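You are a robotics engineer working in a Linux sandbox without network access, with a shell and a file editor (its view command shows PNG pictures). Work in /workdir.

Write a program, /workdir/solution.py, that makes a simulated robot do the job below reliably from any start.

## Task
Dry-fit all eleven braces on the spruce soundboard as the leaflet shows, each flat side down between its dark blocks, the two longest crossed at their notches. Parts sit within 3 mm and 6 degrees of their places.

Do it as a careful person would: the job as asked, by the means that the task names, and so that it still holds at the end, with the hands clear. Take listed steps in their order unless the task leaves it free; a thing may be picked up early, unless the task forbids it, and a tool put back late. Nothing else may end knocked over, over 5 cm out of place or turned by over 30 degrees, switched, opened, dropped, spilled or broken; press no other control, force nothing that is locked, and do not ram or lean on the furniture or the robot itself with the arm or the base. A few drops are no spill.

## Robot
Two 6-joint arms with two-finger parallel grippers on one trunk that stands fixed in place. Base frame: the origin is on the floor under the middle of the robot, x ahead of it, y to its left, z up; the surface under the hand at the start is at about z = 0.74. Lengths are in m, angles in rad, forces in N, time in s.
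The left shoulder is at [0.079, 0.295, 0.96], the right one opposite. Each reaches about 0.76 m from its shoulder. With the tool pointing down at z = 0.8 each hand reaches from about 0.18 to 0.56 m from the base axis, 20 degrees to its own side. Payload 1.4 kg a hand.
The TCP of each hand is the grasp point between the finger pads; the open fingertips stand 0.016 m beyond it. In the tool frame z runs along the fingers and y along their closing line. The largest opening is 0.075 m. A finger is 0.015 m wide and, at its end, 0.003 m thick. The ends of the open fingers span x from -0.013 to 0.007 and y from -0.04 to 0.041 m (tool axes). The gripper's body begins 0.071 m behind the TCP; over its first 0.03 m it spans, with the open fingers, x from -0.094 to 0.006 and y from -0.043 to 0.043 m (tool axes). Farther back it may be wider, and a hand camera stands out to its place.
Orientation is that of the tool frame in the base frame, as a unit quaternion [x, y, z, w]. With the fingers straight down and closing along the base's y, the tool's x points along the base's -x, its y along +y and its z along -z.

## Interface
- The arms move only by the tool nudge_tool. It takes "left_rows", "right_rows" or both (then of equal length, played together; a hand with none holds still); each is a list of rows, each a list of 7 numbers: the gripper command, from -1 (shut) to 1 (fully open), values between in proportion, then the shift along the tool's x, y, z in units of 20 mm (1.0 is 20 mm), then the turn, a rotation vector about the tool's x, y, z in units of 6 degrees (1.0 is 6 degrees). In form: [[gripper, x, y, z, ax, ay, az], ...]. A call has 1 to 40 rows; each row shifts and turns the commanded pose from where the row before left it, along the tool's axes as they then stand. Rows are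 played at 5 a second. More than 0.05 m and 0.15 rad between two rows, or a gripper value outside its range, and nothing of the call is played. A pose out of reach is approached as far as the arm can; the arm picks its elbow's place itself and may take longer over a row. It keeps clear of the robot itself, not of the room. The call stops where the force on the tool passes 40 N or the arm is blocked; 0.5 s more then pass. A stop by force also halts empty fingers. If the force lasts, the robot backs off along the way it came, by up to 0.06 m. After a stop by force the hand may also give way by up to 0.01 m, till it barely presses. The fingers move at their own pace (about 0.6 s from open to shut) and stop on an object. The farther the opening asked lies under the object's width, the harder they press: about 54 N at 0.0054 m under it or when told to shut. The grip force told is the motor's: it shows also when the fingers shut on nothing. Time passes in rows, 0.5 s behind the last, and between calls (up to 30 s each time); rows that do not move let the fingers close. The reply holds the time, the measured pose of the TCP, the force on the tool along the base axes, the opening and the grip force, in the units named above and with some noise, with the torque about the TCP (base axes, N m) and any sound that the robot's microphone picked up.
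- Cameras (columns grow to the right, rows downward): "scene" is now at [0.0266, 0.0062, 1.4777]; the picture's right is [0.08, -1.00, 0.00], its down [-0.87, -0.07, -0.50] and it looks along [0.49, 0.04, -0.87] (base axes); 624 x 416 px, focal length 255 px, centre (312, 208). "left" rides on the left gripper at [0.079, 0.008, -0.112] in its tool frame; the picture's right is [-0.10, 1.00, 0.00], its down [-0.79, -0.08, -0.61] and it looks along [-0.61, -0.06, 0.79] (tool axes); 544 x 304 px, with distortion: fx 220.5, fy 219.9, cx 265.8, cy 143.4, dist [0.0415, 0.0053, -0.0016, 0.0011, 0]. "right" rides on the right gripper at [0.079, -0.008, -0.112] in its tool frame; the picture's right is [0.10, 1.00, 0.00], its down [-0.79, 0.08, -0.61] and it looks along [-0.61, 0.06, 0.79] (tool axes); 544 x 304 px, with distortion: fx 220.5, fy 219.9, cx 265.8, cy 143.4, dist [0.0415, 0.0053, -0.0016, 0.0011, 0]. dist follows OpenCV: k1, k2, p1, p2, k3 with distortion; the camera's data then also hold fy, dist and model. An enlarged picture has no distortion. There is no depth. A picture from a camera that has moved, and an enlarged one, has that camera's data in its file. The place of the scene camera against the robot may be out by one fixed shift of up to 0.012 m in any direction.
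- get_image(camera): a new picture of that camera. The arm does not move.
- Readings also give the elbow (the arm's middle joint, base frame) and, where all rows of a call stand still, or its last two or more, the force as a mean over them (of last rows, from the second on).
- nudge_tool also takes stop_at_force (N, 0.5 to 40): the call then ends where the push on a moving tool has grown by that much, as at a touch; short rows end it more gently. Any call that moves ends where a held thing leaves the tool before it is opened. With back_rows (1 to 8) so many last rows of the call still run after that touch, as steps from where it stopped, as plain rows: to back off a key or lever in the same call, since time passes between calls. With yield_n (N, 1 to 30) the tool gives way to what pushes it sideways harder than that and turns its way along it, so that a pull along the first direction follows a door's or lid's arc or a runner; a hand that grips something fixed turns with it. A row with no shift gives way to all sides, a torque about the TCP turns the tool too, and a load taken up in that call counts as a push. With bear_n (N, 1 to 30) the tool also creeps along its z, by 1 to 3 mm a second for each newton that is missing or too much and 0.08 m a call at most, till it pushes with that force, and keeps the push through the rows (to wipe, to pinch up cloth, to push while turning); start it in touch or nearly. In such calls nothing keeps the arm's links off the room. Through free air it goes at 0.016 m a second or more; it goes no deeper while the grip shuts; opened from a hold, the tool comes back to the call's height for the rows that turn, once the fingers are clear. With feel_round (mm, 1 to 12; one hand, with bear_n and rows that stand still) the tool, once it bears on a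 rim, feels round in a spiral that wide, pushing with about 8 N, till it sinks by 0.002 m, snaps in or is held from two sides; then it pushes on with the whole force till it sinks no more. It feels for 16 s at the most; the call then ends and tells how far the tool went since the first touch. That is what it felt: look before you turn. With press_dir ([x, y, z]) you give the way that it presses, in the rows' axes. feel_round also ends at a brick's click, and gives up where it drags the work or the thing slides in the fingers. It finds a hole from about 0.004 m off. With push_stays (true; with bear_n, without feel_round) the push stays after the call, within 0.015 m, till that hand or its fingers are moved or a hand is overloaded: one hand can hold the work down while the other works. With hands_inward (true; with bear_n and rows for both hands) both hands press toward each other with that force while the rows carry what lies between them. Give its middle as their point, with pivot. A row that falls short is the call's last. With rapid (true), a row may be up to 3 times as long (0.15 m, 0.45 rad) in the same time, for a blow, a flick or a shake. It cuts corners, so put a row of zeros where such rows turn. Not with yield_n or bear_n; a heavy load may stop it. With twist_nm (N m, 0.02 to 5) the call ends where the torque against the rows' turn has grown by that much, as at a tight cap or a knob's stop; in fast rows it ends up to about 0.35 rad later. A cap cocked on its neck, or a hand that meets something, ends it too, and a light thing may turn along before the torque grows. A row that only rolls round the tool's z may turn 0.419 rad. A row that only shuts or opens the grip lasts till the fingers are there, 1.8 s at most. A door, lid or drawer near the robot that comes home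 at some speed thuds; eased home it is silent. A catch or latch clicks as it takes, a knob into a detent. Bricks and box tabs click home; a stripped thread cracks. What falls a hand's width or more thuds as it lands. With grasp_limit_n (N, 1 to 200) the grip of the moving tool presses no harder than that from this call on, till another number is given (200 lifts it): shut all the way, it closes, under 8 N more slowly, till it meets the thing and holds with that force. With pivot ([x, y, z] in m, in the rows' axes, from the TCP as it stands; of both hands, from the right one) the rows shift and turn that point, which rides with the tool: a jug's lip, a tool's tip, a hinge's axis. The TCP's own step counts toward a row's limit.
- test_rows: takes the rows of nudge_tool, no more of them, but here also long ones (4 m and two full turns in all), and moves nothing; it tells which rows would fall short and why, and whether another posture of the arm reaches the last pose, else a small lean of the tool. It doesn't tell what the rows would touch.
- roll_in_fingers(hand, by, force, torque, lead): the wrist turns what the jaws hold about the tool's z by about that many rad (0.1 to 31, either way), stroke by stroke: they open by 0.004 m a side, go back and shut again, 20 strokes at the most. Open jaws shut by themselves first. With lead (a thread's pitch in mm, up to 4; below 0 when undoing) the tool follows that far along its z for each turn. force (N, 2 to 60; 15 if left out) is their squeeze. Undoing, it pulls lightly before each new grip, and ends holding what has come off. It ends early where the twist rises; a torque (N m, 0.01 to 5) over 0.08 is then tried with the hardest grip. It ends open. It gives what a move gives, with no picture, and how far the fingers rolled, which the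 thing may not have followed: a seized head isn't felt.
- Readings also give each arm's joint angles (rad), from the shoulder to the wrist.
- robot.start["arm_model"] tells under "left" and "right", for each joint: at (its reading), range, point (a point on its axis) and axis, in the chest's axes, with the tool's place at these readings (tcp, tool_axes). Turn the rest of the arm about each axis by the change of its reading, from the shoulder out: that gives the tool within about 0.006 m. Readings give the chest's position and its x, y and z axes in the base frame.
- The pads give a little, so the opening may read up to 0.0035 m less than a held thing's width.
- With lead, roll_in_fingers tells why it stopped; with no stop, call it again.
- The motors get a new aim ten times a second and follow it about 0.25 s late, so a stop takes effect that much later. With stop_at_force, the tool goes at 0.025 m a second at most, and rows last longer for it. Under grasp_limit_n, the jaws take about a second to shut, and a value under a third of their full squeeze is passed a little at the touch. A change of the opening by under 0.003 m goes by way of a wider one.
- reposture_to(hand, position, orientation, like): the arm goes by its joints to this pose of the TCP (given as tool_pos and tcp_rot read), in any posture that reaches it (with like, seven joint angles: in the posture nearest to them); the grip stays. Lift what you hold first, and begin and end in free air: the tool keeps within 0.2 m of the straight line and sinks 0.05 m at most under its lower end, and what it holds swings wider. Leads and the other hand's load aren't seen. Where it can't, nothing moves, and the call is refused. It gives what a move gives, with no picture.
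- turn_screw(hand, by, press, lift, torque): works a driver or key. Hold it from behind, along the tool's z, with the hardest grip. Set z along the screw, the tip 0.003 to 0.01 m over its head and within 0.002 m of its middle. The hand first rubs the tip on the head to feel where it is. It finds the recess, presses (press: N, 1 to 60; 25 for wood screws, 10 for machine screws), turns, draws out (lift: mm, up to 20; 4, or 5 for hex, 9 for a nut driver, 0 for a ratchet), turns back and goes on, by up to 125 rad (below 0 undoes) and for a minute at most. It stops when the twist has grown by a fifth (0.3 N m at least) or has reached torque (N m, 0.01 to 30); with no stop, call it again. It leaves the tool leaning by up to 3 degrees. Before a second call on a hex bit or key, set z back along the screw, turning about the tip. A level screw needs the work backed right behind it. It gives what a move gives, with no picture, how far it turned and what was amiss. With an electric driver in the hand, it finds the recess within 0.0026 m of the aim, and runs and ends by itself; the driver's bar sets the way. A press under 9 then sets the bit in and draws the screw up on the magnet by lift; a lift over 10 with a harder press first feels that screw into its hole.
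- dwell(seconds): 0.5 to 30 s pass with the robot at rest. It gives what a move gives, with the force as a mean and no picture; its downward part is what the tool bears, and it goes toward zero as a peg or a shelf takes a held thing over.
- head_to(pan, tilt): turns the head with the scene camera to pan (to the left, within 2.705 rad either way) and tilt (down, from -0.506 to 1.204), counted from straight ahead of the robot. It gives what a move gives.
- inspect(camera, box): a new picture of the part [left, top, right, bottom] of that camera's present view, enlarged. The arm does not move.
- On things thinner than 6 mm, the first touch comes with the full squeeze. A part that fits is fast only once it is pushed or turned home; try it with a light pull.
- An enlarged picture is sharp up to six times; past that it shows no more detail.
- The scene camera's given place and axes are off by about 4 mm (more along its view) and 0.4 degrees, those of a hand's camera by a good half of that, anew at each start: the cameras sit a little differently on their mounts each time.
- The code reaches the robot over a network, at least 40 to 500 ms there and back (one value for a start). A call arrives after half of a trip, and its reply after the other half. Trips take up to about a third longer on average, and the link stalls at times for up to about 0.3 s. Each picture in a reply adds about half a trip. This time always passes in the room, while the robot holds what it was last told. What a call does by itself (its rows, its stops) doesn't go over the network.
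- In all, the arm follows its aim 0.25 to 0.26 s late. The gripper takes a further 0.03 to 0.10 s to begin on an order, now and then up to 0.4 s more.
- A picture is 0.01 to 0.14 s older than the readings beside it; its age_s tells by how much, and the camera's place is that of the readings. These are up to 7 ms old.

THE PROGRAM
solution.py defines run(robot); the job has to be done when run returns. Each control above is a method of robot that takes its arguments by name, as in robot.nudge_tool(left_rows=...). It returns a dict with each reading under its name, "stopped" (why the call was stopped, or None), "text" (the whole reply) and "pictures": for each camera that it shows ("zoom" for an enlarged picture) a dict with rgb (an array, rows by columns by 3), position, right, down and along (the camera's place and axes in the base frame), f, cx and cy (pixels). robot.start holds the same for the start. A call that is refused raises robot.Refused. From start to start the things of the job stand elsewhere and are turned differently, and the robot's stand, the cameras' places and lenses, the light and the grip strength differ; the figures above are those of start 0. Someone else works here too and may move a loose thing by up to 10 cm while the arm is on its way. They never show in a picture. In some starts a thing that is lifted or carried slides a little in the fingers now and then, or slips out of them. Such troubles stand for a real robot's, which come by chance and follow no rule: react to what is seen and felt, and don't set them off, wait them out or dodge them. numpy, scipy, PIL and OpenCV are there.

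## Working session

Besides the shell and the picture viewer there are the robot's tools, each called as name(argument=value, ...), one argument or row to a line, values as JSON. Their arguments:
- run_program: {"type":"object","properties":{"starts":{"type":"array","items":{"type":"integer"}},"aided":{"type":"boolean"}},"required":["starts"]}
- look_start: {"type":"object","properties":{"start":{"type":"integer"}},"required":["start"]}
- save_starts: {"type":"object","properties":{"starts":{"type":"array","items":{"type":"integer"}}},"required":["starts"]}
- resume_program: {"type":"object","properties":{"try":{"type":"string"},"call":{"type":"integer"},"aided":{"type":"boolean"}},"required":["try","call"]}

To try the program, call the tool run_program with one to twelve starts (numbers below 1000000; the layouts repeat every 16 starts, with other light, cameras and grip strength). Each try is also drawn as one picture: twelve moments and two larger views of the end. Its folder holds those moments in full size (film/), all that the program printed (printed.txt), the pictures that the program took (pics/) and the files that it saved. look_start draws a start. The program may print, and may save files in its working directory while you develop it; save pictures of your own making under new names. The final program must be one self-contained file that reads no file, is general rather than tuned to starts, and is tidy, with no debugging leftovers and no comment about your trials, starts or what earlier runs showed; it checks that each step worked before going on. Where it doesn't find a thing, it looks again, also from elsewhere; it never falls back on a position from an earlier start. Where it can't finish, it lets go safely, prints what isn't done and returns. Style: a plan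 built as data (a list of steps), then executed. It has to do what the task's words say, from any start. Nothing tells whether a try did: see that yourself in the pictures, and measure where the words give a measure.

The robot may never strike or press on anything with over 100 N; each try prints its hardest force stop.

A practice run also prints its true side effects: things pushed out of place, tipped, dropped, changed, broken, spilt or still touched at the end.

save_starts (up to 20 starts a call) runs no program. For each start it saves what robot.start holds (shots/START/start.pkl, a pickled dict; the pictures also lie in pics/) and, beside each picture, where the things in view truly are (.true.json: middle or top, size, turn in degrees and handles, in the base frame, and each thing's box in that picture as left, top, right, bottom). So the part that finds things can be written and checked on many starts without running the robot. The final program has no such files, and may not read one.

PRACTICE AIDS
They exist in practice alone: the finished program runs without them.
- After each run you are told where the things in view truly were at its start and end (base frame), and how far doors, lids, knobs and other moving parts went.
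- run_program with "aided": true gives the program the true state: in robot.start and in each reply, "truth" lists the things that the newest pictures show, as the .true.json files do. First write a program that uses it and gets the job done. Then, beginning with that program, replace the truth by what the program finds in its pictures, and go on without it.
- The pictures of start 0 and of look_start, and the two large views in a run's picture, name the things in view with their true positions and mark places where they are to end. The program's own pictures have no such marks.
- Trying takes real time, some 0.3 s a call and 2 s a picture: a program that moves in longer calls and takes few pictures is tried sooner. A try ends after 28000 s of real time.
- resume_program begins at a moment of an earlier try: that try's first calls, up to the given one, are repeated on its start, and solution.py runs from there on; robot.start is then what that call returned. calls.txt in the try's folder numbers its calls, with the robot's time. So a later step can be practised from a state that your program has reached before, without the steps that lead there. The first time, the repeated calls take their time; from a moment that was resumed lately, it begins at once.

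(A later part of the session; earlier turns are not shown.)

```bash
cd /workdir && cat src/c_shapes.py src/d_survey.py
```

```text
# ---------------------------------------------------------------- the kit

MM = 0.001
TABLE_Z, TRAY_Z, SOUNDBOARD_Z = 0.74, 0.75, 0.76
BLOCK_HEIGHT = 4.8 * MM


def warmth(colours):
    """How far a colour lies toward orange: more on the braces than on the spruce, least on mat and trays."""
    return np.log((colours[..., 0] + 6) / (colours[..., 2] + 6))


class BraceShape(Shape):
    """One kind of brace, given in mm. Its origin is the middle of its flat side; x points to the notch's end."""
    END, NOTCH_AT, NOTCH_WIDTH = 6.5, 118, 9.2

    def __init__(self, name, length, width, height, taper, notch=None):
        self.name, self.notched = name, notch is not None
        self.length, self.width, self.height = length * MM, width * MM, height * MM
        stations = [(0, 0, self.END), (0.4 * taper, 0, self.END + 0.62 * (height - self.END)), (taper, 0, height)]
        if notch:
            near, far = self.NOTCH_AT - self.NOTCH_WIDTH / 2, self.NOTCH_AT + self.NOTCH_WIDTH / 2
            stations += [(near, 0, height), (near + 0.01, *notch), (far - 0.01, *notch), (far, 0, height),
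                         (148, 0, height), (189.5, 0, 11), (235, 0, 14.8), (length - 20, 0, 11), (length, 0, self.END)]
        else:
            stations += [(length - x, low, high) for x, low, high in stations[::-1]]
        sections, half = [], width / 2
        for x, low, high in stations[::-1]:
            cut = 0.01 if (low, high) == notch and high < height else min(0.27 * width, 2.1)
            outline = [(-half, low), (half, low), (half, high - 1.2 * cut), (half - cut, high), (cut - half, high),
                       (-half, high - 1.2 * cut)]
            sections.append([[length / 2 - x, y, z] for y, z in outline])
        self.sections = np.array(sections) * MM
        self.corners = self.sections.reshape(-1, 3)
        super().__init__([self.sections[i:i + 2].reshape(-1, 3) for i in range(len(sections) - 1)],
                         loft_edges(self.sections, 2 * MM))
        self.sawn = np.abs(self.edges[:, 2:, 0]).max(1) > 0.9  # The edges of the ends and of the notch's walls.
        self.weights[~self.sawn] = 0.15  # Points along one long edge share their errors.
        self.middle = np.array([0, 0, self.height / 2])
        self.ends = np.array([[-self.length / 2, 0, 0], [self.length / 2, 0, 0]])
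        self.notch = self.length / 2 - self.NOTCH_AT * MM if notch else np.inf
        self.marks = np.vstack([self.ends] + [self.notch * EX for _ in range(self.notched)])
        along = np.linspace(-1, 1, 40) * (self.length / 2 - MM)
        self.middles = np.column_stack([along, 0 * along, self.top(along) / 2])

    def top(self, x):
        return np.interp(x, self.sections[:, 3, 0], self.sections[:, 3, 2])

    def across(self, quarter):
        """How wide and how high it is when rolled by so many quarter turns."""
        return (self.height, self.width) if quarter % 2 else (self.width, self.height)

    def rolled(self, quarter):
        """Its pose, when rolled so, against the middle of the face that it then lies on."""
        R = rot(quarter * math.pi / 2 * EX)
        return pose(R, EZ * self.across(quarter)[1] / 2 - R @ self.middle)

    def ways_to_lie(self):
        """Quarter turns of roll, turn end for end, and how much less likely that is than standing."""
        return [(quarter, turn, doubt) for quarter, doubt in ((0, 0), (1, 0.02), (3, 0.02), (2, 0.04))
                for turn in ((0, math.pi) if self.notched else (0,))]

    def footing(self, T):
        """The frame of the face that it lies on at the pose T, and the quarter turns of its roll."""
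        quarter = round(math.atan2(T[2, 1], T[2, 2]) / (math.pi / 2)) % 4
        return T @ inv(self.rolled(quarter)), quarter

    @staticmethod
    def blobs(view):
        warm = warmth(view.rgb) * np.clip(view.rgb[..., 0] / 90, 0, 1)
        return blurred(warm, 2.5) - blurred(warm, 14)

    def shows(self, faces, facing):
        """Sawn faces lie in the shade, so only their upper edges show well."""
        return np.where(self.sawn, (facing > 0) & (faces[:, 0, 2] > 0.5), facing == 1)

    @staticmethod
    def edge_strength(colours, lit, crease):
        change = np.linalg.norm(colours[:, 4:-2] - colours[:, 2:-4], axis=-1)
        warm = warmth(colours)
        contrast = (colours[:, :-6, 0] + 6) / (colours[:, 6:, 0] + 6)
        warmer = (warm[:, :-6] > warm[:, 6:] + 0.05) & (contrast > 0.65 * lit) & ~crease
        brighter = contrast > np.where(crease, 1.12, 1.4)
        return np.where(warmer | brighter & lit, change / 12, brighter * 0.5 * change / (change + 30)) * (warm[:, :-6] > 0.5)


LONG_CROSS = BraceShape("long cross brace", 308, 8, 16, 46, notch=(0, 8))
SHORT_CROSS = BraceShape("short cross brace", 290, 8, 16, 46, notch=(8.4, 16))
NECK_GRAFT = BraceShape("flat neck graft", 124, 15, 9, 20)
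SHOULDER_BAR = BraceShape("thick shoulder bar", 196, 12, 17, 40)
LONG_TONE = BraceShape("long tone bar", 170, 7, 15, 51)
MEDIUM_TONE = BraceShape("medium tone bar", 144, 7, 14, 43.2)
SHORT_TONE = BraceShape("short tone bar", 106, 7, 13, 31.8)
LONG_FINGER = BraceShape("long finger brace", 62, 6, 12, 18.6)
SHORT_FINGER = BraceShape("short finger brace", 47, 6, 12, 14.1)


class Slot:
    """A brace's place on the soundboard, given in mm and degrees from the board's middle; y points to the neck."""

    def __init__(self, shape, x, y, angle):
        self.shape = shape
        self.local = pose(rot(angle * DEG * EZ), (x * MM, y * MM, 0))

    def seats(self, soundboard):
        """The poses in which a brace sits here: one without a notch fits either way round."""
        turns = (0,) if self.shape.notched else (0, math.pi)
        return [soundboard @ self.local @ pose(rot(turn * EZ)) for turn in turns]

    def blocks(self):
        """The sections of the dark blocks round the slot's ends. A finger brace's inner end has no end block."""
        outline = np.array([(0, 0), (4.5, 0), (4.5, 4.8), (1.6, 4.8), (0, 2.9)]) * MM
        finger = self.shape in (LONG_FINGER, SHORT_FINGER)
        reach, half = self.shape.length / 2, self.shape.width / 2 + (0.8 if finger else 0.55) * MM
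        placed = []
        for end in (-1, 1):
            inner, outer = (-12.6 * MM, -3.5 * MM) if finger and end < 0 else (-9.4 * MM, 5.2 * MM)
            if outer > 0:
                placed.append((-end * 90, (end * (reach + 0.8 * MM), 0, 0), 2 * half))
            for side in (-1, 1):
                placed.append((90 - side * 90, (end * (reach + (inner + outer) / 2), side * half, 0), outer - inner))
        return [apply(self.local @ pose(rot(angle * DEG * EZ), at), prism(outline, length))
                for angle, at, length in placed]


LEAFLET_ORDER = [
    Slot(LONG_CROSS, -25.47, -17.03, 45), Slot(SHORT_CROSS, 19.11, -10.70, 135),
    Slot(NECK_GRAFT, 0, 188.68, 0), Slot(SHOULDER_BAR, 0, 148.60, 0),
    Slot(LONG_TONE, -8.03, -112.70, 8), Slot(MEDIUM_TONE, 20.00, -149.76, 8), Slot(SHORT_TONE, 19.00, -185.79, 8),
    Slot(LONG_FINGER, 74.65, -16.11, 45), Slot(LONG_FINGER, -74.65, -16.11, 135),
    Slot(SHORT_FINGER, 104.04, -56.10, 45), Slot(SHORT_FINGER, -104.04, -56.10, 135),
]


class BlocksShape(Shape):
    """The dark blocks, by which the soundboard is known."""
    SMEAR = (0,)

    def __init__(self):
        blocks = [block for slot in LEAFLET_ORDER for block in slot.blocks()]
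        super().__init__([block.reshape(-1, 3) for block in blocks],
                         np.vstack([loft_edges(block, 2.5 * MM) for block in blocks]))
        self.middles = np.array([solid.mean(0) for solid in self.solids])

    @staticmethod
    def blobs(view):
        red, green = view.rgb[..., 0], view.rgb[..., 1]
        around = cv2.morphologyEx(green, cv2.MORPH_CLOSE, np.ones((21, 21)))
        dark = (green < 0.55 * around) & (around > 50) & (red > 1.2 * green) & (view.hidden == 0)
        return blurred(dark, 2.5) - blurred(dark, 10)

    @staticmethod
    def edge_strength(colours, lit, crease):
        green = colours[..., 1]
        rise = (green[:, 4:-2] - green[:, 2:-4]) / (0.12 * (green.max(1, keepdims=True) + 10))
        return rise * (green[:, :-6] < 0.75 * green[:, 6:])


class FeltShape(Shape):
    """The felt of a brace board (a tray, for short), inside its wooden rim."""
    HALF, RIM = np.array([156, 69, 0]) * MM, np.array([4, 4, 0]) * MM

    def __init__(self):
        x, y, _ = self.HALF
        sections = prism([(-y, -0.1 * MM), (y, -0.1 * MM), (y, 0), (-y, 0)], 2 * x)
        super().__init__([sections.reshape(-1, 3)], loft_edges(sections, 4 * MM))

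    @staticmethod
    def edge_strength(colours, lit, crease):
        red, warm = colours[..., 0], warmth(colours)
        return (red[:, 4:-2] - red[:, 2:-4]) / 15 * (warm[:, 6:] > warm[:, :-6] + 0.1)


def pegs(holders):
    """The middles of a tray's pegs, for holders given as (brace, x, y) in mm."""
    return np.array([[x * MM + end * (shape.length / 2 - 9 * MM), y * MM + side * (shape.width / 2 + 3 * MM), 3.5 * MM]
                     for shape, x, y in holders for end in (-1, 1) for side in (-1, 1)])


def mirrored(half, z=0.0):
    """A closed outline on the soundboard from its one half, given in mm."""
    return np.array([(x, y, z) for x, y in half] + [(-x, y, z) for x, y in half[::-1]]) * MM


BLOCKS, FELT = BlocksShape(), FeltShape()
PEG_PATTERNS = [
    pegs([(LONG_CROSS, 0, -48), (SHOULDER_BAR, 52, 0), (SHORT_FINGER, -115, 0), (LONG_FINGER, -112, 48),
          (LONG_FINGER, -10, 48), (SHORT_TONE, 93, 48)]),
    pegs([(SHORT_CROSS, 0, 48), (LONG_TONE, 62, 0), (SHORT_FINGER, -105, 0), (NECK_GRAFT, -88, -48),
          (MEDIUM_TONE, 81, -48)]),
]
SOUNDBOARD_OUTLINE = mirrored([
    (42, 224), (77, 219), (98, 208), (114, 185), (120, 152), (117, 120), (109, 85), (105, 52), (110, 20), (125, -10),
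    (142, -40), (158, -80), (165, -120), (157, -155), (132, -188), (92, -210), (47, -221), (12, -225)])
BRIDGE_PLATE = mirrored([(41, -40), (77, -76)], z=2)
SOUNDHOLE = mirrored([(40 * math.sin(a), 88 + 40 * math.cos(a)) for a in np.linspace(0, math.pi, 13)], z=-2.5)

# ---------------------------------------------------------------- finding things in the scene picture

class Grid:
    """A raster over the table, seen from above: rows run along x, columns along y."""
    LOW, HIGH = np.array([0.1, -0.8]), np.array([0.96, 0.8])

    def __init__(self, cell):
        self.cell = cell
        self.shape = tuple(np.round((self.HIGH - self.LOW) / cell).astype(int))

    def places(self, z):
        xy = np.stack(np.indices(self.shape), -1) * self.cell + self.LOW
        return np.dstack([xy, np.full(self.shape, z)])

    def pixels(self, points):
        return ((np.asarray(points)[..., :2] - self.LOW) / self.cell)[..., ::-1]

    def photo(self, view, image, z):
        pixels, _ = view.project(self.places(z))
        return view.sample(pixels, image.astype(np.float32)) * view.inside(pixels)

    def matches(self, image, points, weights, angles):
        """For a pattern of weighted points: the best score at each cell, and the angle that gives it."""
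        pad = int(np.linalg.norm(points, axis=1).max() / self.cell) + 1
        padded = np.pad(image.astype(np.float32), pad)
        best, best_angle = np.full(self.shape, -np.inf, np.float32), np.zeros(self.shape)
        for angle in angles:
            cells = np.round((points @ rot(angle * EZ).T)[:, :2] / self.cell).astype(int) + pad
            score = sum(float(weight) * padded[i:i + self.shape[0], j:j + self.shape[1]]
                        for (i, j), weight in zip(cells, weights))
            best_angle[score > best] = angle
            best = np.maximum(best, score)
        return best, best_angle

    def peak(self, score, angle, z):
        cell = np.unravel_index(score.argmax(), self.shape)
        return pose(rot(angle[cell] * EZ), (*(np.array(cell) * self.cell + self.LOW), z))


class Relief:
    """The height of what stands on the table, by the millimetre."""
    GRID = Grid(MM)

    def __init__(self, heights):
        self.heights = heights

    @classmethod
    def level(cls):
        return cls(np.full(cls.GRID.shape, TABLE_Z, np.float32))

    def at(self, points):
        return lookup(self.heights, self.GRID.pixels(points))

    def add(self, outline, convex=True):
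        """Raises the ground within an outline to the outline's highest point."""
        pixels = np.clip(self.GRID.pixels(outline), 0, np.array(self.GRID.shape[::-1]) - 2)
        (left, top), (right, bottom) = pixels.min(0).astype(int), pixels.max(0).astype(int) + 2
        part, corners = self.heights[top:bottom, left:right], np.round((pixels - [left, top]) * 8).astype(np.int32)
        patch = np.zeros_like(part)
        cv2.fillPoly(patch, [cv2.convexHull(corners) if convex else corners], float(outline[:, 2].max()), shift=3)
        np.maximum(part, patch, out=part)

    def with_braces(self, braces):
        relief = Relief(self.heights.copy())
        for brace in braces:
            sections = apply(brace.T, brace.shape.sections)
            for one, other in zip(sections, sections[1:]):
                cuts = np.linspace(one, other, int(np.linalg.norm(other[0] - one[0]) / (8 * MM)) + 2)
                for i in range(1, len(cuts)):
                    relief.add(cuts[i - 1:i + 1].reshape(-1, 3))
        return relief

    def widened(self, by):
        return Relief(grown(self.heights, round(by / MM)))

    def hides(self, points, eye):
        steps = np.arange(1.5, 45, 1.5)[:, None] * MM
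        line = points[:, None] + unit(eye - points)[:, None] * steps
        return (self.at(line) > line[..., 2] + 0.7 * MM).any(1)

    def rest(self, shape, quarter, place, yaw):
        """The pose in which a brace comes to lie at that place, on whatever is under it."""
        along = np.linspace(-0.48, 0.48, 60) * shape.length
        across = np.array([-0.25, 0.25]) * shape.across(quarter)[0]
        level = pose(rot(yaw * EZ), place)
        ground = self.at(apply(level, along[:, None, None] * EX + across[:, None] * EY)).min(1)
        slopes = np.linspace(-0.35, 0.35, 281)
        lifts = (ground - slopes[:, None] * along).max(1)
        best = np.argmin(lifts + np.abs(slopes) * MM)
        tilted = pose(level[:3, :3] @ rot(-math.atan(slopes[best]) * EY), (place[0], place[1], lifts[best]))
        return tilted @ shape.rolled(quarter)


class Brace:
    """One brace and its pose, which is None while it is held or not found."""

    def __init__(self, shape):
        self.shape, self.T, self.held = shape, None, False

    def solids(self):
        return [apply(self.T, solid) for solid in self.shape.solids]


def resting_body(shape, T, shift=4 * MM, lift=MM):
    """A body for a brace that lies on something: free to slide and turn, less so to rise and tilt."""
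    footing, quarter = shape.footing(T)
    spread = [shift, shift, lift, 30 * lift, 2 * lift / shape.length, 2 * shift / shape.length]
    return Body(shape.rolled(quarter), parent=Body(footing, spread))


def sits(shape, T, seat):
    """Whether a brace at the pose T stands upright with both ends down between the blocks of a seat."""
    misses = apply(inv(seat) @ T, shape.ends) - shape.ends
    return np.abs(misses).max() < 2.2 * MM and T[2, 2] > math.cos(8 * DEG)


def likeness(sightings):
    """From 0 to 1: how closely a brace's outline was found, with extra weight on each of its ends."""
    close = np.concatenate([1 / (1 + (s.miss / 0.9) ** 2) for s in sightings])
    along = np.concatenate([s.points[:, 0] for s in sightings]) / (sightings[0].shape.length / 2)
    unseen = 0.3 * (sum(s.in_frame for s in sightings) - len(close))
    whole = (close.sum() + 0.3 * unseen) / (len(close) + unseen + 2)
    ends = [(close[end].sum() + 0.7 * whole) / (end.sum() + 1) for end in (along > 0.999, along < -0.999)]
    return 0.7 * whole + 0.15 * sum(ends)


def on_table(shift, turn):
    """The spread of a thing that can only slide and turn on what it lies on."""
    return [shift, shift, 1e-5, 1e-5, 1e-5, turn]


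def find_soundboard(view):
    """The soundboard's rough pose, from the pattern of its blocks."""
    grid = Grid(4 * MM)
    dark = grid.photo(view, blurred(BLOCKS.blobs(view), 4), SOUNDBOARD_Z + BLOCK_HEIGHT / 2)
    ends = np.vstack([apply(slot.local, slot.shape.ends) for slot in LEAFLET_ORDER])
    score, angle = grid.matches(np.minimum(dark, 0.12), ends, np.ones(len(ends)), np.arange(0, 360, 2.5) * DEG)
    body = Body(grid.peak(score, angle, SOUNDBOARD_Z), on_table(0.05, 0.2))
    hunt([Sighting(view, BLOCKS, body)], body, on_table(4 * MM, 0.02))
    return body.T


def find_trays(view, felt):
    """The poses of the two trays, from a mask of their felt."""
    grid = Grid(4 * MM)
    felt = grid.photo(view, blurred(felt, 4), TRAY_Z)
    border = np.array([(x, y, 0) for x in np.linspace(-1, 1, 7) for y in np.linspace(-1, 1, 4)
                       if 1 in (abs(x), abs(y))])
    margin = np.array([6, 6, 0]) * MM
    points = np.vstack([border * (FELT.HALF - margin), border * (FELT.HALF + margin)])
    score, angle = grid.matches(felt, points, np.repeat([1, -1], len(border)), np.arange(-90, 90, 2) * DEG)
    trays = []
    for _ in range(5):
        body = Body(grid.peak(score, angle, TRAY_Z), on_table(0.01, 0.05))
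        score[np.linalg.norm(grid.places(TRAY_Z) - body.T[:3, 3], axis=-1) < 0.12] = -np.inf
        sighting = Sighting(view, FELT, body)
        fit([sighting], [10, 6, 3, 2])
        if sighting.share() > 0.45 and len(trays) < 2:
            trays.append(body.T)
    return trays


def wooden_streaks(wood, explained):
    """The straight runs of unexplained wood in a mask, as pairs of end pixels."""
    depth = cv2.distanceTransform(wood & (1 - explained), cv2.DIST_L2, 5) + 0.01 * explained
    depth[[0, -1]] = depth[:, [0, -1]] = 0
    ridge = (depth > 2.5) & (depth > cv2.dilate(depth, np.ones((5, 5))) - 0.7)
    seeds = np.random.default_rng(0).permutation(np.argwhere(ridge)[:, ::-1].astype(float))
    angles = np.arange(0, 360, 0.75) * DEG
    ways = np.column_stack([np.cos(angles), np.sin(angles)])
    streaks, half = [], len(ways) // 2

    def runs(starts, directions):
        values = lookup(depth, starts[:, None] + directions[:, None] * np.arange(0, 600, 2)[:, None])
        return values * np.cumprod(values > 0, 1) * (np.cumsum(values < 0.5, 1) < 20)

    while len(seeds):
        middle = seeds[:1]
        for _ in range(2):
            way = ways[runs(middle, ways).sum(1).reshape(2, half).sum(0).argmax()]
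            across = way[::-1] * [1, -1]
            lanes = middle + np.arange(-4, 5, 2)[:, None] * across
            ends = np.array([middle[0] + w * (2 * np.nonzero(runs(lanes, w[None]) > 1.5)[1].max() + 2)
                             for w in (way, -way)])
            middle = seeds[[np.linalg.norm(seeds - ends.mean(0), axis=1).argmin()]]
        length, apart = np.linalg.norm(ends[0] - ends[1]), seeds - ends.mean(0)
        used = (np.abs(apart @ way) < length / 2 + 3) & (np.abs(apart @ across) < 6)
        seeds = seeds[~used & (np.linalg.norm(seeds - seeds[0], axis=1) > 8)]
        if length > 30:
            streaks.append(ends)
    return streaks


class Bench:
    """What is known of the things on the table."""

    def __init__(self):
        self.scene_error = None
        self.soundboard = None
        self.trays = []
        self.braces = [Brace(slot.shape) for slot in LEAFLET_ORDER]
        self.ground, self.clear = Relief.level(), None

    def lying(self, without=None):
        return [brace for brace in self.braces if brace.T is not None and brace is not without]

    def missing(self):
        return [brace for brace in self.braces if brace.T is None and not brace.held]

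    def relief(self, without=None):
        return self.ground.with_braces(self.lying(without))

    def blocks_in(self, view, body=None, hidden=None):
        """The sighting of the soundboard's blocks, less what the braces hide of them."""
        return Sighting(view, BLOCKS, body or Body(self.soundboard), Relief.level().with_braces(self.lying()), hidden)

    def seated_in(self, slot):
        """The brace that sits in a slot, or None."""
        for brace, seat in itertools.product(self.lying(), slot.seats(self.soundboard)):
            if brace.shape is slot.shape and sits(slot.shape, brace.T, seat):
                return brace
        return None

    def update(self, view):
        """Takes in a scene picture of the whole table. False if the soundboard does not show in it."""
        if not self.update_soundboard(view):
            return False
        smooth = blurred(view.rgb, 1.2)
        on_spruce = view.project(apply(self.soundboard, SOUNDBOARD_OUTLINE * 0.9))[0]
        logs = np.log(smooth + 6) - np.log(np.median(lookup(smooth, on_spruce), 0) + 6)
        light, warm = logs[..., 0], logs[..., 0] - logs[..., 2]
        green = blurred(logs[..., 1] - (logs[..., 0] + logs[..., 2]) / 2, 1.5) > -0.065
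        dull = (warm < -0.15) & (light < -0.35)
        self.trays = find_trays(view, dull & ~green)
        self.update_ground(view, mat=dull & green, paper=(warm < -0.15) & (light > -0.3), warm=warm)
        self.update_braces(view, *self.wood(view, warm, light))
        return True

    def update_soundboard(self, view):
        """Finds the soundboard. The first time, its being level also tells the scene camera's own error."""
        for guess in (self.soundboard, None):
            body = Body(find_soundboard(view) if guess is None else guess, on_table(0.05, 0.2))
            sighting = self.blocks_in(view, body)
            fit([sighting], [6, 4, 3, 2, 2])
            if sighting.share() > 0.55:
                for brace in self.lying():
                    if brace.T[2, 3] > SOUNDBOARD_Z - 3 * MM:
                        brace.T = body.T @ inv(self.soundboard) @ brace.T
                self.soundboard, self.scene_error = body.T, view.camera.local
                view.camera.information = None
                return True
        return False

    def update_ground(self, view, mat, paper, warm):
        """Builds the relief without the braces, and marks where the table is known to be clear."""
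        grid = Relief.GRID
        mat, paper = ((grid.photo(view, mask & (view.hidden == 0), TABLE_Z) > 0.5).astype(np.uint8)
                      for mask in (mat, paper))
        mat = cv2.morphologyEx(mat, cv2.MORPH_OPEN, np.ones((5, 5)))
        paper = cv2.morphologyEx(paper, cv2.MORPH_OPEN, np.ones((9, 9)))
        behind = np.cumsum(np.maximum.accumulate(grown(paper, 5), 0), 0, np.float32) * MM
        self.ground = Relief(TABLE_Z + np.minimum(4 * behind + 0.02, 0.3) * (behind > 0))
        self.ground.add(apply(self.soundboard, SOUNDBOARD_OUTLINE), convex=False)
        for T in self.trays:
            self.ground.add(apply(T, box(-FELT.HALF - FELT.RIM, FELT.HALF + FELT.RIM)))
        boards = (self.ground.heights > TABLE_Z + MM) & (behind == 0)
        _, labels, sizes, _ = cv2.connectedComponentsWithStats(
            cv2.morphologyEx(mat | boards, cv2.MORPH_CLOSE, np.ones((5, 5))))
        self.clear = (labels == 1 + sizes[1:, cv2.CC_STAT_AREA].argmax()).astype(np.uint8)
        for solid in BLOCKS.solids + [BRIDGE_PLATE]:
            self.ground.add(apply(self.soundboard, solid))
        for T in self.trays:
            patterns = [pattern * [way, way, 1] for pattern in PEG_PATTERNS for way in (1, -1)]
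            for peg in max(patterns, key=lambda p: lookup(warm > 0, view.project(apply(T, p))[0]).mean()):
                self.ground.add(apply(T, peg + box((-4, -2, 0), (4, 2, 0)) * MM))

    def wood(self, view, warm, light):
        """A mask of what has the braces' colour, and one of the parts of table and boards that have it too."""
        def region(outline):
            pixels = np.round(view.project(apply(self.soundboard, outline))[0]).astype(np.int32)
            return cv2.fillPoly(np.zeros(warm.shape, np.uint8), [pixels], 1)

        spruce = region(SOUNDBOARD_OUTLINE)
        rims = grown(spruce | region(SOUNDBOARD_OUTLINE - 20 * MM * EZ), 2) & grown(1 - spruce, 8)
        for T in self.trays:
            outer = view.paint([apply(T, box(-FELT.HALF - FELT.RIM - 10 * MM * EZ, FELT.HALF + FELT.RIM))], 1)
            rims |= outer & grown(1 - view.paint([apply(T, FELT.solids[0])]), 1)
        corners = cv2.convexHull(cv2.findNonZero(self.clear))[:, 0, ::-1] * MM + Grid.LOW
        beyond = 1 - view.paint([np.column_stack([corners, np.full(len(corners), TABLE_Z)])])
        own = rims | grown(region(BRIDGE_PLATE) | region(SOUNDHOLE) | beyond, 2)
        wood = (warm > np.where(spruce, 0.08, -0.05)) & (light > np.where(spruce, -0.6, -1.1)) & (view.hidden == 0)
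        return wood.astype(np.uint8), own

    def update_braces(self, view, wood, own):
        """Confirms each brace where it was, and searches the picture for the others."""
        for brace in self.lying():
            body = resting_body(brace.shape, brace.T, lift=0.01 * MM)
            sighting = Sighting(view, brace.shape, body, self.relief(brace))
            fit([sighting], [4, 2, 2])
            brace.T = body.T if likeness([sighting]) > 0.6 else None
        for least in (0.75, 0.62, 0.5):
            missing = self.missing()
            if not missing:
                return
            taken = view.paint([solid for b in self.lying() for solid in b.solids()], 1)
            found = self.candidates(view, wood, own | taken, {b.shape: None for b in missing}, loose=least < 0.7)
            for score, sighting in sorted(found, key=lambda item: -item[0]):
                brace = next((b for b in missing if b.T is None and b.shape is sighting.shape), None)
                middles = view.project(apply(sighting.body.T, sighting.shape.middles))[0]
                if brace and score > least and lookup(taken, middles).mean() < 0.4:
                    brace.T = sighting.body.T
                    taken |= view.paint(brace.solids(), 1)

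    def candidates(self, view, wood, explained, shapes, loose):
        """Tries the shapes, standing and lying, on every streak of wood of a fitting length."""
        found, relief = [], self.relief()
        for streak in wooden_streaks(wood, explained):
            for shape in shapes:
                for place, yaw in self.places_along(view, relief, streak, shape, loose):
                    for quarter, turn, doubt in shape.ways_to_lie():
                        T = relief.rest(shape, quarter, place, yaw + turn)
                        if lookup(wood, view.project(apply(T, shape.middles))[0]).mean() < 0.6:
                            continue
                        sighting = Sighting(view, shape, resting_body(shape, T), relief)
                        fit([sighting], [8, 4, 2])
                        found.append((likeness([sighting]) - doubt, sighting))
                        if found[-1][0] < 0.25:
                            break
        return found

    @staticmethod
    def places_along(view, relief, streak, shape, loose):
        """Places and directions in which a brace would show as that streak or, if loose, share an end with it."""
        for anchor in (-1, 1) if loose else (0,):
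            tried = []
            for level in (TABLE_Z, TRAY_Z, SOUNDBOARD_Z + 5 * MM):
                heights = np.full((2, 1), level)
                for _ in range(3):
                    a, b = view.on_level(streak, heights + 5 * MM)
                    spare, yaw = np.linalg.norm(b - a) - shape.length, math.atan2(b[1] - a[1], b[0] - a[0])
                    place = (a + b) / 2 + anchor * unit(b - a) * (spare / 2 - MM)
                    heights = apply(relief.rest(shape, 0, place, yaw), shape.ends)[:, 2:]
                fitting = spare > -0.55 * shape.length if loose else abs(spare) < 9 * MM
                if fitting and all(np.abs(heights - other).max() > 3 * MM for other in tried):
                    tried.append(heights)
                    yield place, yaw
```

```bash
cd /workdir && cat src/e_arm.py
```

```text
# ---------------------------------------------------------------- the arms

class Setback(Exception):
    """A step did not go as planned; the job goes on from a fresh look at the table."""


def camera_pose(picture):
    return pose(orthonormal(np.column_stack([picture["right"], picture["down"], picture["along"]])),
                picture["position"])


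class ArmModel:
    """Where a hand truly is for given readings, learnt from its camera's views of the soundboard.

    Its numbers, six to a row: the shoulder's pose error; for each joint its offset, its sag under load,
    its lag behind the command and its play under load; and the camera's pose error on its mount.
    """
    USUAL = np.array([[0, 0, 0, 0, -14, 0], [0, 0, 0, 0, 0, 0], [0, 0.8, 0, 5.2, 9.7, 0],
                      [-4, -0.7, 0, -0.5, -1.4, -0.9], [0, 0, 0, 1.5, 0, 3], [0, 0, 0, 0, 0, 0]]).ravel() * 1e-3
    SPREAD = np.array([[12, 10, 8, 6, 8, 10], [10, 10, 10, 40, 40, 50], [0.1, 0.4, 0.7, 1, 2, 5],
                       [1.5, 1, 1, 1, 1, 1], [0.1, 0.1, 0.1, 2, 2, 2], [2.5, 2.5, 4, 5, 4, 4]]).ravel() * 1e-3
    SCATTER = np.array([0.4, 0.4, 0.4, 1.5, 1.5, 1.5]) * 1e-3

    def __init__(self, hand, mount):
        self.hand, self.told_mount = hand, mount
        self.shoulder = pose(None, SHOULDER_AT * [1, SIDE[hand], 1])
        self.samples = []
        self.adopt(self.USUAL)
        self.covariance = np.diag(self.SPREAD ** 2)

    def adopt(self, numbers):
        self.numbers = numbers
        self.base = self.shoulder @ step(numbers[:6]) @ inv(self.shoulder)
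        self.per_joint = numbers[6:30].reshape(4, 6)
        self.mount = self.told_mount @ step(numbers[30:])

    def causes(self, q, lead):
        torques = gravity_torques(*arm_frames(self.hand, q))
        return np.array([np.ones(6), torques, np.tanh(lead / 0.004), np.tanh(torques / 0.03)])

    def true_joints(self, q, lead=np.zeros(6)):
        return q + (self.per_joint * self.causes(q, lead)).sum(0)

    def tool(self, q, lead=np.zeros(6)):
        return self.base @ forward(self.hand, self.true_joints(q, lead))

    def joints_for(self, T):
        """The joint readings at which the tool truly has the pose T."""
        q = wanted = inverse(self.hand, inv(self.base) @ T)[0]
        for _ in range(2):
            q = q + wanted - self.true_joints(q)
        return q

    def strain(self, poses, in_passing=False):
        """For true tool poses: 0 where the arm is at ease, more near its limits, infinite beyond them."""
        q, stretch = inverse(self.hand, inv(self.base) @ poses)
        room = joint_room(q - self.per_joint[0])
        strain = np.clip(1 - room / 0.3, 0, 1) ** 2 + np.clip(1 - stretch / 0.025, 0, 1) ** 2
        camera = poses[..., :2, :3] @ HAND_CAMERA.mean(0) + poses[..., :2, 3]
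        off_trunk = np.minimum(1.15 + SIDE[self.hand] * q[..., 0], 3 * (np.linalg.norm(camera, axis=-1) - 0.125))
        room = np.minimum(room, np.minimum(off_trunk, 2.67 - q[..., 2]))
        able = (room > 0.02) & (stretch > -15 * MM) if in_passing else (room > 0.07) & (stretch > 3 * MM)
        return np.where(able, strain, np.inf)

    def camera(self, q, lead):
        """The camera's pose, and how it changes (in its own axes) with each of the model's numbers."""
        T, joints, axes = arm_frames(self.hand, self.true_joints(q, lead))
        C = T @ self.mount

        def twists(points, directions):
            return np.hstack([np.cross(directions, C[:3, 3] - points) @ C[:3, :3], directions @ C[:3, :3]]).T

        shifts = np.vstack([C[:3, :3].T, np.zeros((3, 3))])
        columns = [shifts, twists(self.shoulder[:3, 3], np.eye(3))]
        columns += [twists(joints, axes) * cause for cause in self.causes(q, lead)] + [np.eye(6)]
        return self.base @ C, np.hstack(columns)

    def doubt(self, q, lead):
        """The spread of the camera's predicted pose."""
        J = self.camera(q, lead)[1]
        return np.sqrt(np.diag(J @ self.covariance @ J.T) + self.SCATTER ** 2)

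    def learn(self, q, lead, seen, covariance):
        self.samples.append((q, lead, seen, np.linalg.inv(covariance + np.diag(self.SCATTER ** 2))))
        for _ in range(3):
            H, g = np.diag(self.SPREAD ** -2), (self.USUAL - self.numbers) / self.SPREAD ** 2
            for q, lead, seen, weight in self.samples:
                C, J = self.camera(q, lead)
                miss = offset(C, seen)
                weight = weight / math.sqrt(1 + (miss @ weight @ miss / 30))
                H, g = H + J.T @ weight @ J, g + J.T @ weight @ miss
            self.covariance = np.linalg.inv(H)
            self.adopt(self.numbers + self.covariance @ g)


class Arm:
    """One arm, moved by true poses of its tool."""
    ROW_UNITS = np.array([0.02] * 3 + [6 * DEG] * 3)
    SHAKE = np.array([0.6, 1.3, -1.3, 1.0, 0.8, 0.8])  # How a tremor that frees the joints is shared among them.
    WIDEST = 0.075
    CRUISE_Z = 0.80
    SQUEEZE = 25

    def __init__(self, robot, hand, readings):
        self.robot, self.hand, self.readings = robot, hand, readings
        self.model = ArmModel(hand, inv(self.as_read()) @ camera_pose(robot.start["pictures"][hand]))
        self.command = self.as_read()
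        self.opening = self.WIDEST
        self.drift = np.eye(4)  # What the latest look adds to the model.
        self.load = self.hold = None  # The brace in the fingers, and its pose in the tool's axes.
        self.parking = pose(tool_turn(SIDE[hand] * 1.4), (0.1, SIDE[hand] * 0.58, 0.9))

    def sense(self, name):
        return self.readings[f"{self.hand}_{name}"]

    def as_read(self):
        return pose(Rotation.from_quat(self.sense("tcp_rot")).as_matrix(), self.sense("tool_pos"))

    def state(self):
        """The joint readings, and how far the command is ahead of them."""
        q = inverse(self.hand, self.as_read())[0]
        return q, inverse(self.hand, self.command)[0] - q

    @property
    def T(self):
        return self.drift @ self.model.tool(*self.state())

    @property
    def aim(self):
        return self.drift @ self.model.tool(inverse(self.hand, self.command)[0])

    def joints_for(self, T):
        return self.model.joints_for(inv(self.drift) @ T)

    def solids(self):
        hand = [apply(self.T, solid) for solid in HAND_SOLIDS + finger_solids(self.sense("finger_gap"))]
        limbs = limb_solids(self.hand, self.model.true_joints(*self.state()))
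        return hand + [apply(self.model.base, solid) for solid in limbs]

    def load_solids(self):
        return [apply(self.T @ self.hold, solid) for solid in self.load.shape.solids] if self.load else []

    def limbs_at(self, T):
        """Points all over the arm, without its hand, when the tool has the pose T."""
        return apply(self.model.base, filled(limb_solids(self.hand, inverse(self.hand, inv(self.model.base) @ T)[0])))

    def bulk(self):
        """Points all over the hand and its load, in the tool's axes."""
        points = [filled(HAND_SOLIDS), *finger_solids(max(self.opening, 0.015))]
        if self.load is not None:
            points.append(apply(self.hold, np.vstack([self.load.shape.corners, self.load.shape.middles])))
        return np.vstack(points)

    def lifted(self, T, to=CRUISE_Z):
        """The pose T, raised till nothing of hand or load is lower than to."""
        return shifted(T, max(to - apply(T, self.bulk())[:, 2].min(), 0) * EZ)

    def trust(self, camera):
        """Goes by the pose in which a look has found the hand's camera."""
        self.drift = camera.T @ inv(self.model.tool(*self.state()) @ self.model.mount)

    def anchor(self):
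        """Makes the pose that the robot holds as its command the one that is reckoned with here."""
        q = inverse(self.hand, self.command)[0]
        try:
            self.readings.update(self.robot.reposture_to(
                hand=self.hand, position=self.command[:3, 3].tolist(),
                orientation=Rotation.from_matrix(self.command[:3, :3]).as_quat().tolist(),
                like=[float(angle) for angle in joints_as_read(self.hand, q)]))
        except self.robot.Refused:
            self.command = self.as_read()

    def play(self, joint_rows, **options):
        """Plays one row for each set of joint angles, or more where the step is too long for one."""
        stops = [self.command] + [forward(self.hand, q) for q in joint_rows]
        stops = [T for a, b in zip(stops, stops[1:]) for T in self.line(a, b, 0.036)]
        for first in range(0, len(stops), 40):
            rows = []
            for T in stops[first:first + 40]:
                row = np.round(offset(self.command, T) / self.ROW_UNITS, 2)
                self.command = self.command @ step(row * self.ROW_UNITS)
                rows.append([round(2 * self.opening / self.WIDEST - 1, 2), *row.tolist()])
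            try:
                self.readings.update(self.robot.nudge_tool(**{self.hand + "_rows": rows}, **options))
                hitch = self.readings["stopped"]
            except self.robot.Refused as refusal:
                hitch = refusal
            if hitch or np.linalg.norm(offset(self.command, self.as_read()) * [1, 1, 1, 0.2, 0.2, 0.2]) > 0.025:
                self.command = self.as_read()
                raise Setback(f"the {self.hand} arm did not get there: {hitch or 'it fell short'}")

    def set_opening(self, opening):
        self.opening = float(opening)
        self.play([inverse(self.hand, self.command)[0]] * 5, grasp_limit_n=self.SQUEEZE)

    def grips(self, width):
        """Whether the shut fingers hold something of that width."""
        return max(width - 4 * MM, 1.5 * MM) < self.sense("finger_gap") < width + 1.5 * MM

    def line(self, start, goal, pace):
        """Poses along the straight way, pace (m) apart."""
        change = offset(start, goal)
        count = int(max(np.linalg.norm(change[:3]) / pace, np.linalg.norm(change[3:]) / (4 * pace))) + 1
        return [between(start, goal, (i + 1) / count) for i in range(count)]

    def follow(self, poses, tremor=0.0, **options):
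        """Goes through poses. A tremor (rad) keeps the joints from sticking, so that they follow closely."""
        swings = tremor * (-1.0) ** np.arange(len(poses))
        self.play([self.joints_for(T) + swing * self.SHAKE for T, swing in zip(poses, swings)], **options)

    def glide(self, goal, pace=0.015):
        self.follow(self.line(self.aim, goal, pace))

    def creep(self, goal, pace=MM):
        """Goes straight and slowly, under a slight tremor that dies away at the end."""
        poses = self.line(self.aim, goal, pace)
        self.follow(poses + [goal] * 8, np.r_[np.full(len(poses) + 4, 0.013), 0.01, 0.007, 0.004, 0])

    def settle(self, goal):
        """Comes to rest on a pose in free air, under a tremor that dies away."""
        poses = self.line(self.aim, goal, 0.01)
        self.follow(poses + [goal] * 16, np.r_[np.zeros(len(poses)), np.linspace(0.028, 0.006, 15), 0])

    def swing(self, start, goal, tuck):
        """Poses of a level swing about the shoulder from start to goal, drawn in by tuck (m) on the way."""
        q0, q1 = (inverse(self.hand, T)[0] for T in (start, goal))
        headings = [q[0] + q[5] for q in (q0, q1)]
        tilts = [pose(rot(-heading * EZ) @ T[:3, :3]) for heading, T in zip(headings, (start, goal))]
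        bulk = self.bulk()
        lows = [apply(T, bulk)[:, 2].min() for T in (start, goal)]
        poses = []
        for part in np.linspace(0, 1, int(np.abs(q1 - q0) @ [10, 8, 8, 3, 3, 6] + 80 * tuck) + 2):
            q = q0 + part * (q1 - q0)
            R = rot((q[0] + q[5]) * EZ) @ between(*tilts, part)[:3, :3]
            inward = -tuck * min(1.0, 2 * math.sin(math.pi * part)) * rot(q[0] * EZ) @ EX
            T = pose(R, apply(forward(self.hand, q), WRIST_IN_TOOL) + inward - R @ WRIST_IN_TOOL)
            poses.append(shifted(T, (np.interp(part, (0, 1), lows) - apply(T, bulk)[:, 2].min()) * EZ))
        return poses

    def travel(self, goal, ground):
        """Goes up, across and down to a pose, clear of what stands on the table."""
        start, end = self.lifted(self.aim), self.lifted(goal)
        bulk = self.bulk()

        def hindrance(poses):
            points = apply_each(np.array(poses), bulk)
            beyond = self.model.strain(np.array(poses), in_passing=True) == np.inf
            return (beyond | (points[..., 2] < ground.at(points) + 0.01).any(1))[1:-1].sum()

        for tuck in (0, 0.02, 0.05, 0.09, 0.14):
            across = self.swing(start, end, tuck)
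            if not hindrance(across):
                stops = [self.aim] + across + [goal]
                paces = [0.01] + [0.03] * (len(across) - 1) + [0.012]
                self.follow([T for a, b, pace in zip(stops, stops[1:], paces) for T in self.line(a, b, pace)])
                return
        raise Setback(f"no clear way for the {self.hand} arm")

    def park(self, ground):
        """Goes out of the other arm's way and of the scene camera's view of the table."""
        if np.linalg.norm(offset(self.T, self.parking)) > 0.1:
            self.travel(self.parking, ground)
            self.anchor()
        self.drift = np.eye(4)


# ---------------------------------------------------------------- the cameras

class Eyes:
    """Takes pictures and marks in them what the robot itself hides."""
    TABLE = box((0.17, -0.76, TABLE_Z), (0.9, 0.76, TABLE_Z))

    def __init__(self, robot, arms, bench):
        self.robot, self.arms, self.bench = robot, arms, bench
        self.wide = None

    def turn_head(self, pan, tilt):
        self.robot.head_to(pan=pan, tilt=tilt)
        self.wide = self.robot.get_image(camera="scene")["pictures"]["scene"]

    def stitched(self, points, f):
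        """A scene picture with the focal length f that covers the points, put together from enlarged parts."""
        X = apply(inv(camera_pose(self.wide)), points)
        centre, size = np.array([self.wide["cx"], self.wide["cy"]]), np.array(self.wide["rgb"].shape[1::-1])
        zoom, overlap = f / self.wide["f"], 8
        pixels, whole = np.clip(self.wide["f"] * X[:, :2] / X[:, 2:] + centre, 0, size) * zoom, np.floor(size * zoom)
        low, high = pixels.min(0), pixels.max(0)
        counts = np.maximum(np.ceil((high - low) / size - 0.2), 1).astype(int)
        span = np.minimum(counts * (size - overlap) + overlap, whole).astype(int)
        origin = np.round(np.clip((low + high - span) / 2, 0, whole - span))
        rgb, centre = np.zeros((span[1], span[0], 3), np.uint8), centre * zoom - origin
        for x in np.round(np.linspace(0, span[0] - size[0], counts[0])):
            for y in np.round(np.linspace(0, span[1] - size[1], counts[1])):
                corner = origin + [x, y]
                part = self.robot.inspect(camera="scene", box=(np.r_[corner, corner + size] / zoom).tolist())
                part = part["pictures"]["zoom"]
                scale = f / part["f"]
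                shift = centre - 0.5 - scale * (np.array([part["cx"], part["cy"]]) - 0.5)
                cv2.warpAffine(part["rgb"], np.column_stack([scale * np.eye(2), shift]), tuple(span.tolist()), rgb,
                               cv2.INTER_LINEAR, cv2.BORDER_TRANSPARENT)
        return dict(part, rgb=rgb, f=f, cx=centre[0], cy=centre[1])

    def scene(self, points=TABLE, f=1200.0):
        picture = self.stitched(points, f)
        told = Body(camera_pose(picture))
        if self.bench.scene_error is None:
            view = View(picture, Body(np.eye(4), [4 * MM, 4 * MM, 8 * MM, 0.007, 0.007, 0.007], told))
        else:
            view = View(picture, Body(self.bench.scene_error, parent=told))
        view.hidden = view.paint([solid for arm in self.arms.values() for solid in arm.solids()], 3)
        return view

    def hand(self, arm, camera):
        """A view from an arm's own camera, for which the body camera stands."""
        height, width = self.robot.start["pictures"][arm.hand]["rgb"].shape[:2]
        view = View(self.robot.inspect(camera=arm.hand, box=[0, 0, width, height])["pictures"]["zoom"], camera)
        tool = camera.T @ inv(arm.model.mount)
        own = [apply(tool, solid) for solid in finger_solids(arm.sense("finger_gap")) + [PALM]]
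        view.hidden = view.paint(own + self.arms[OTHER[arm.hand]].solids(), 3)
        return view
```

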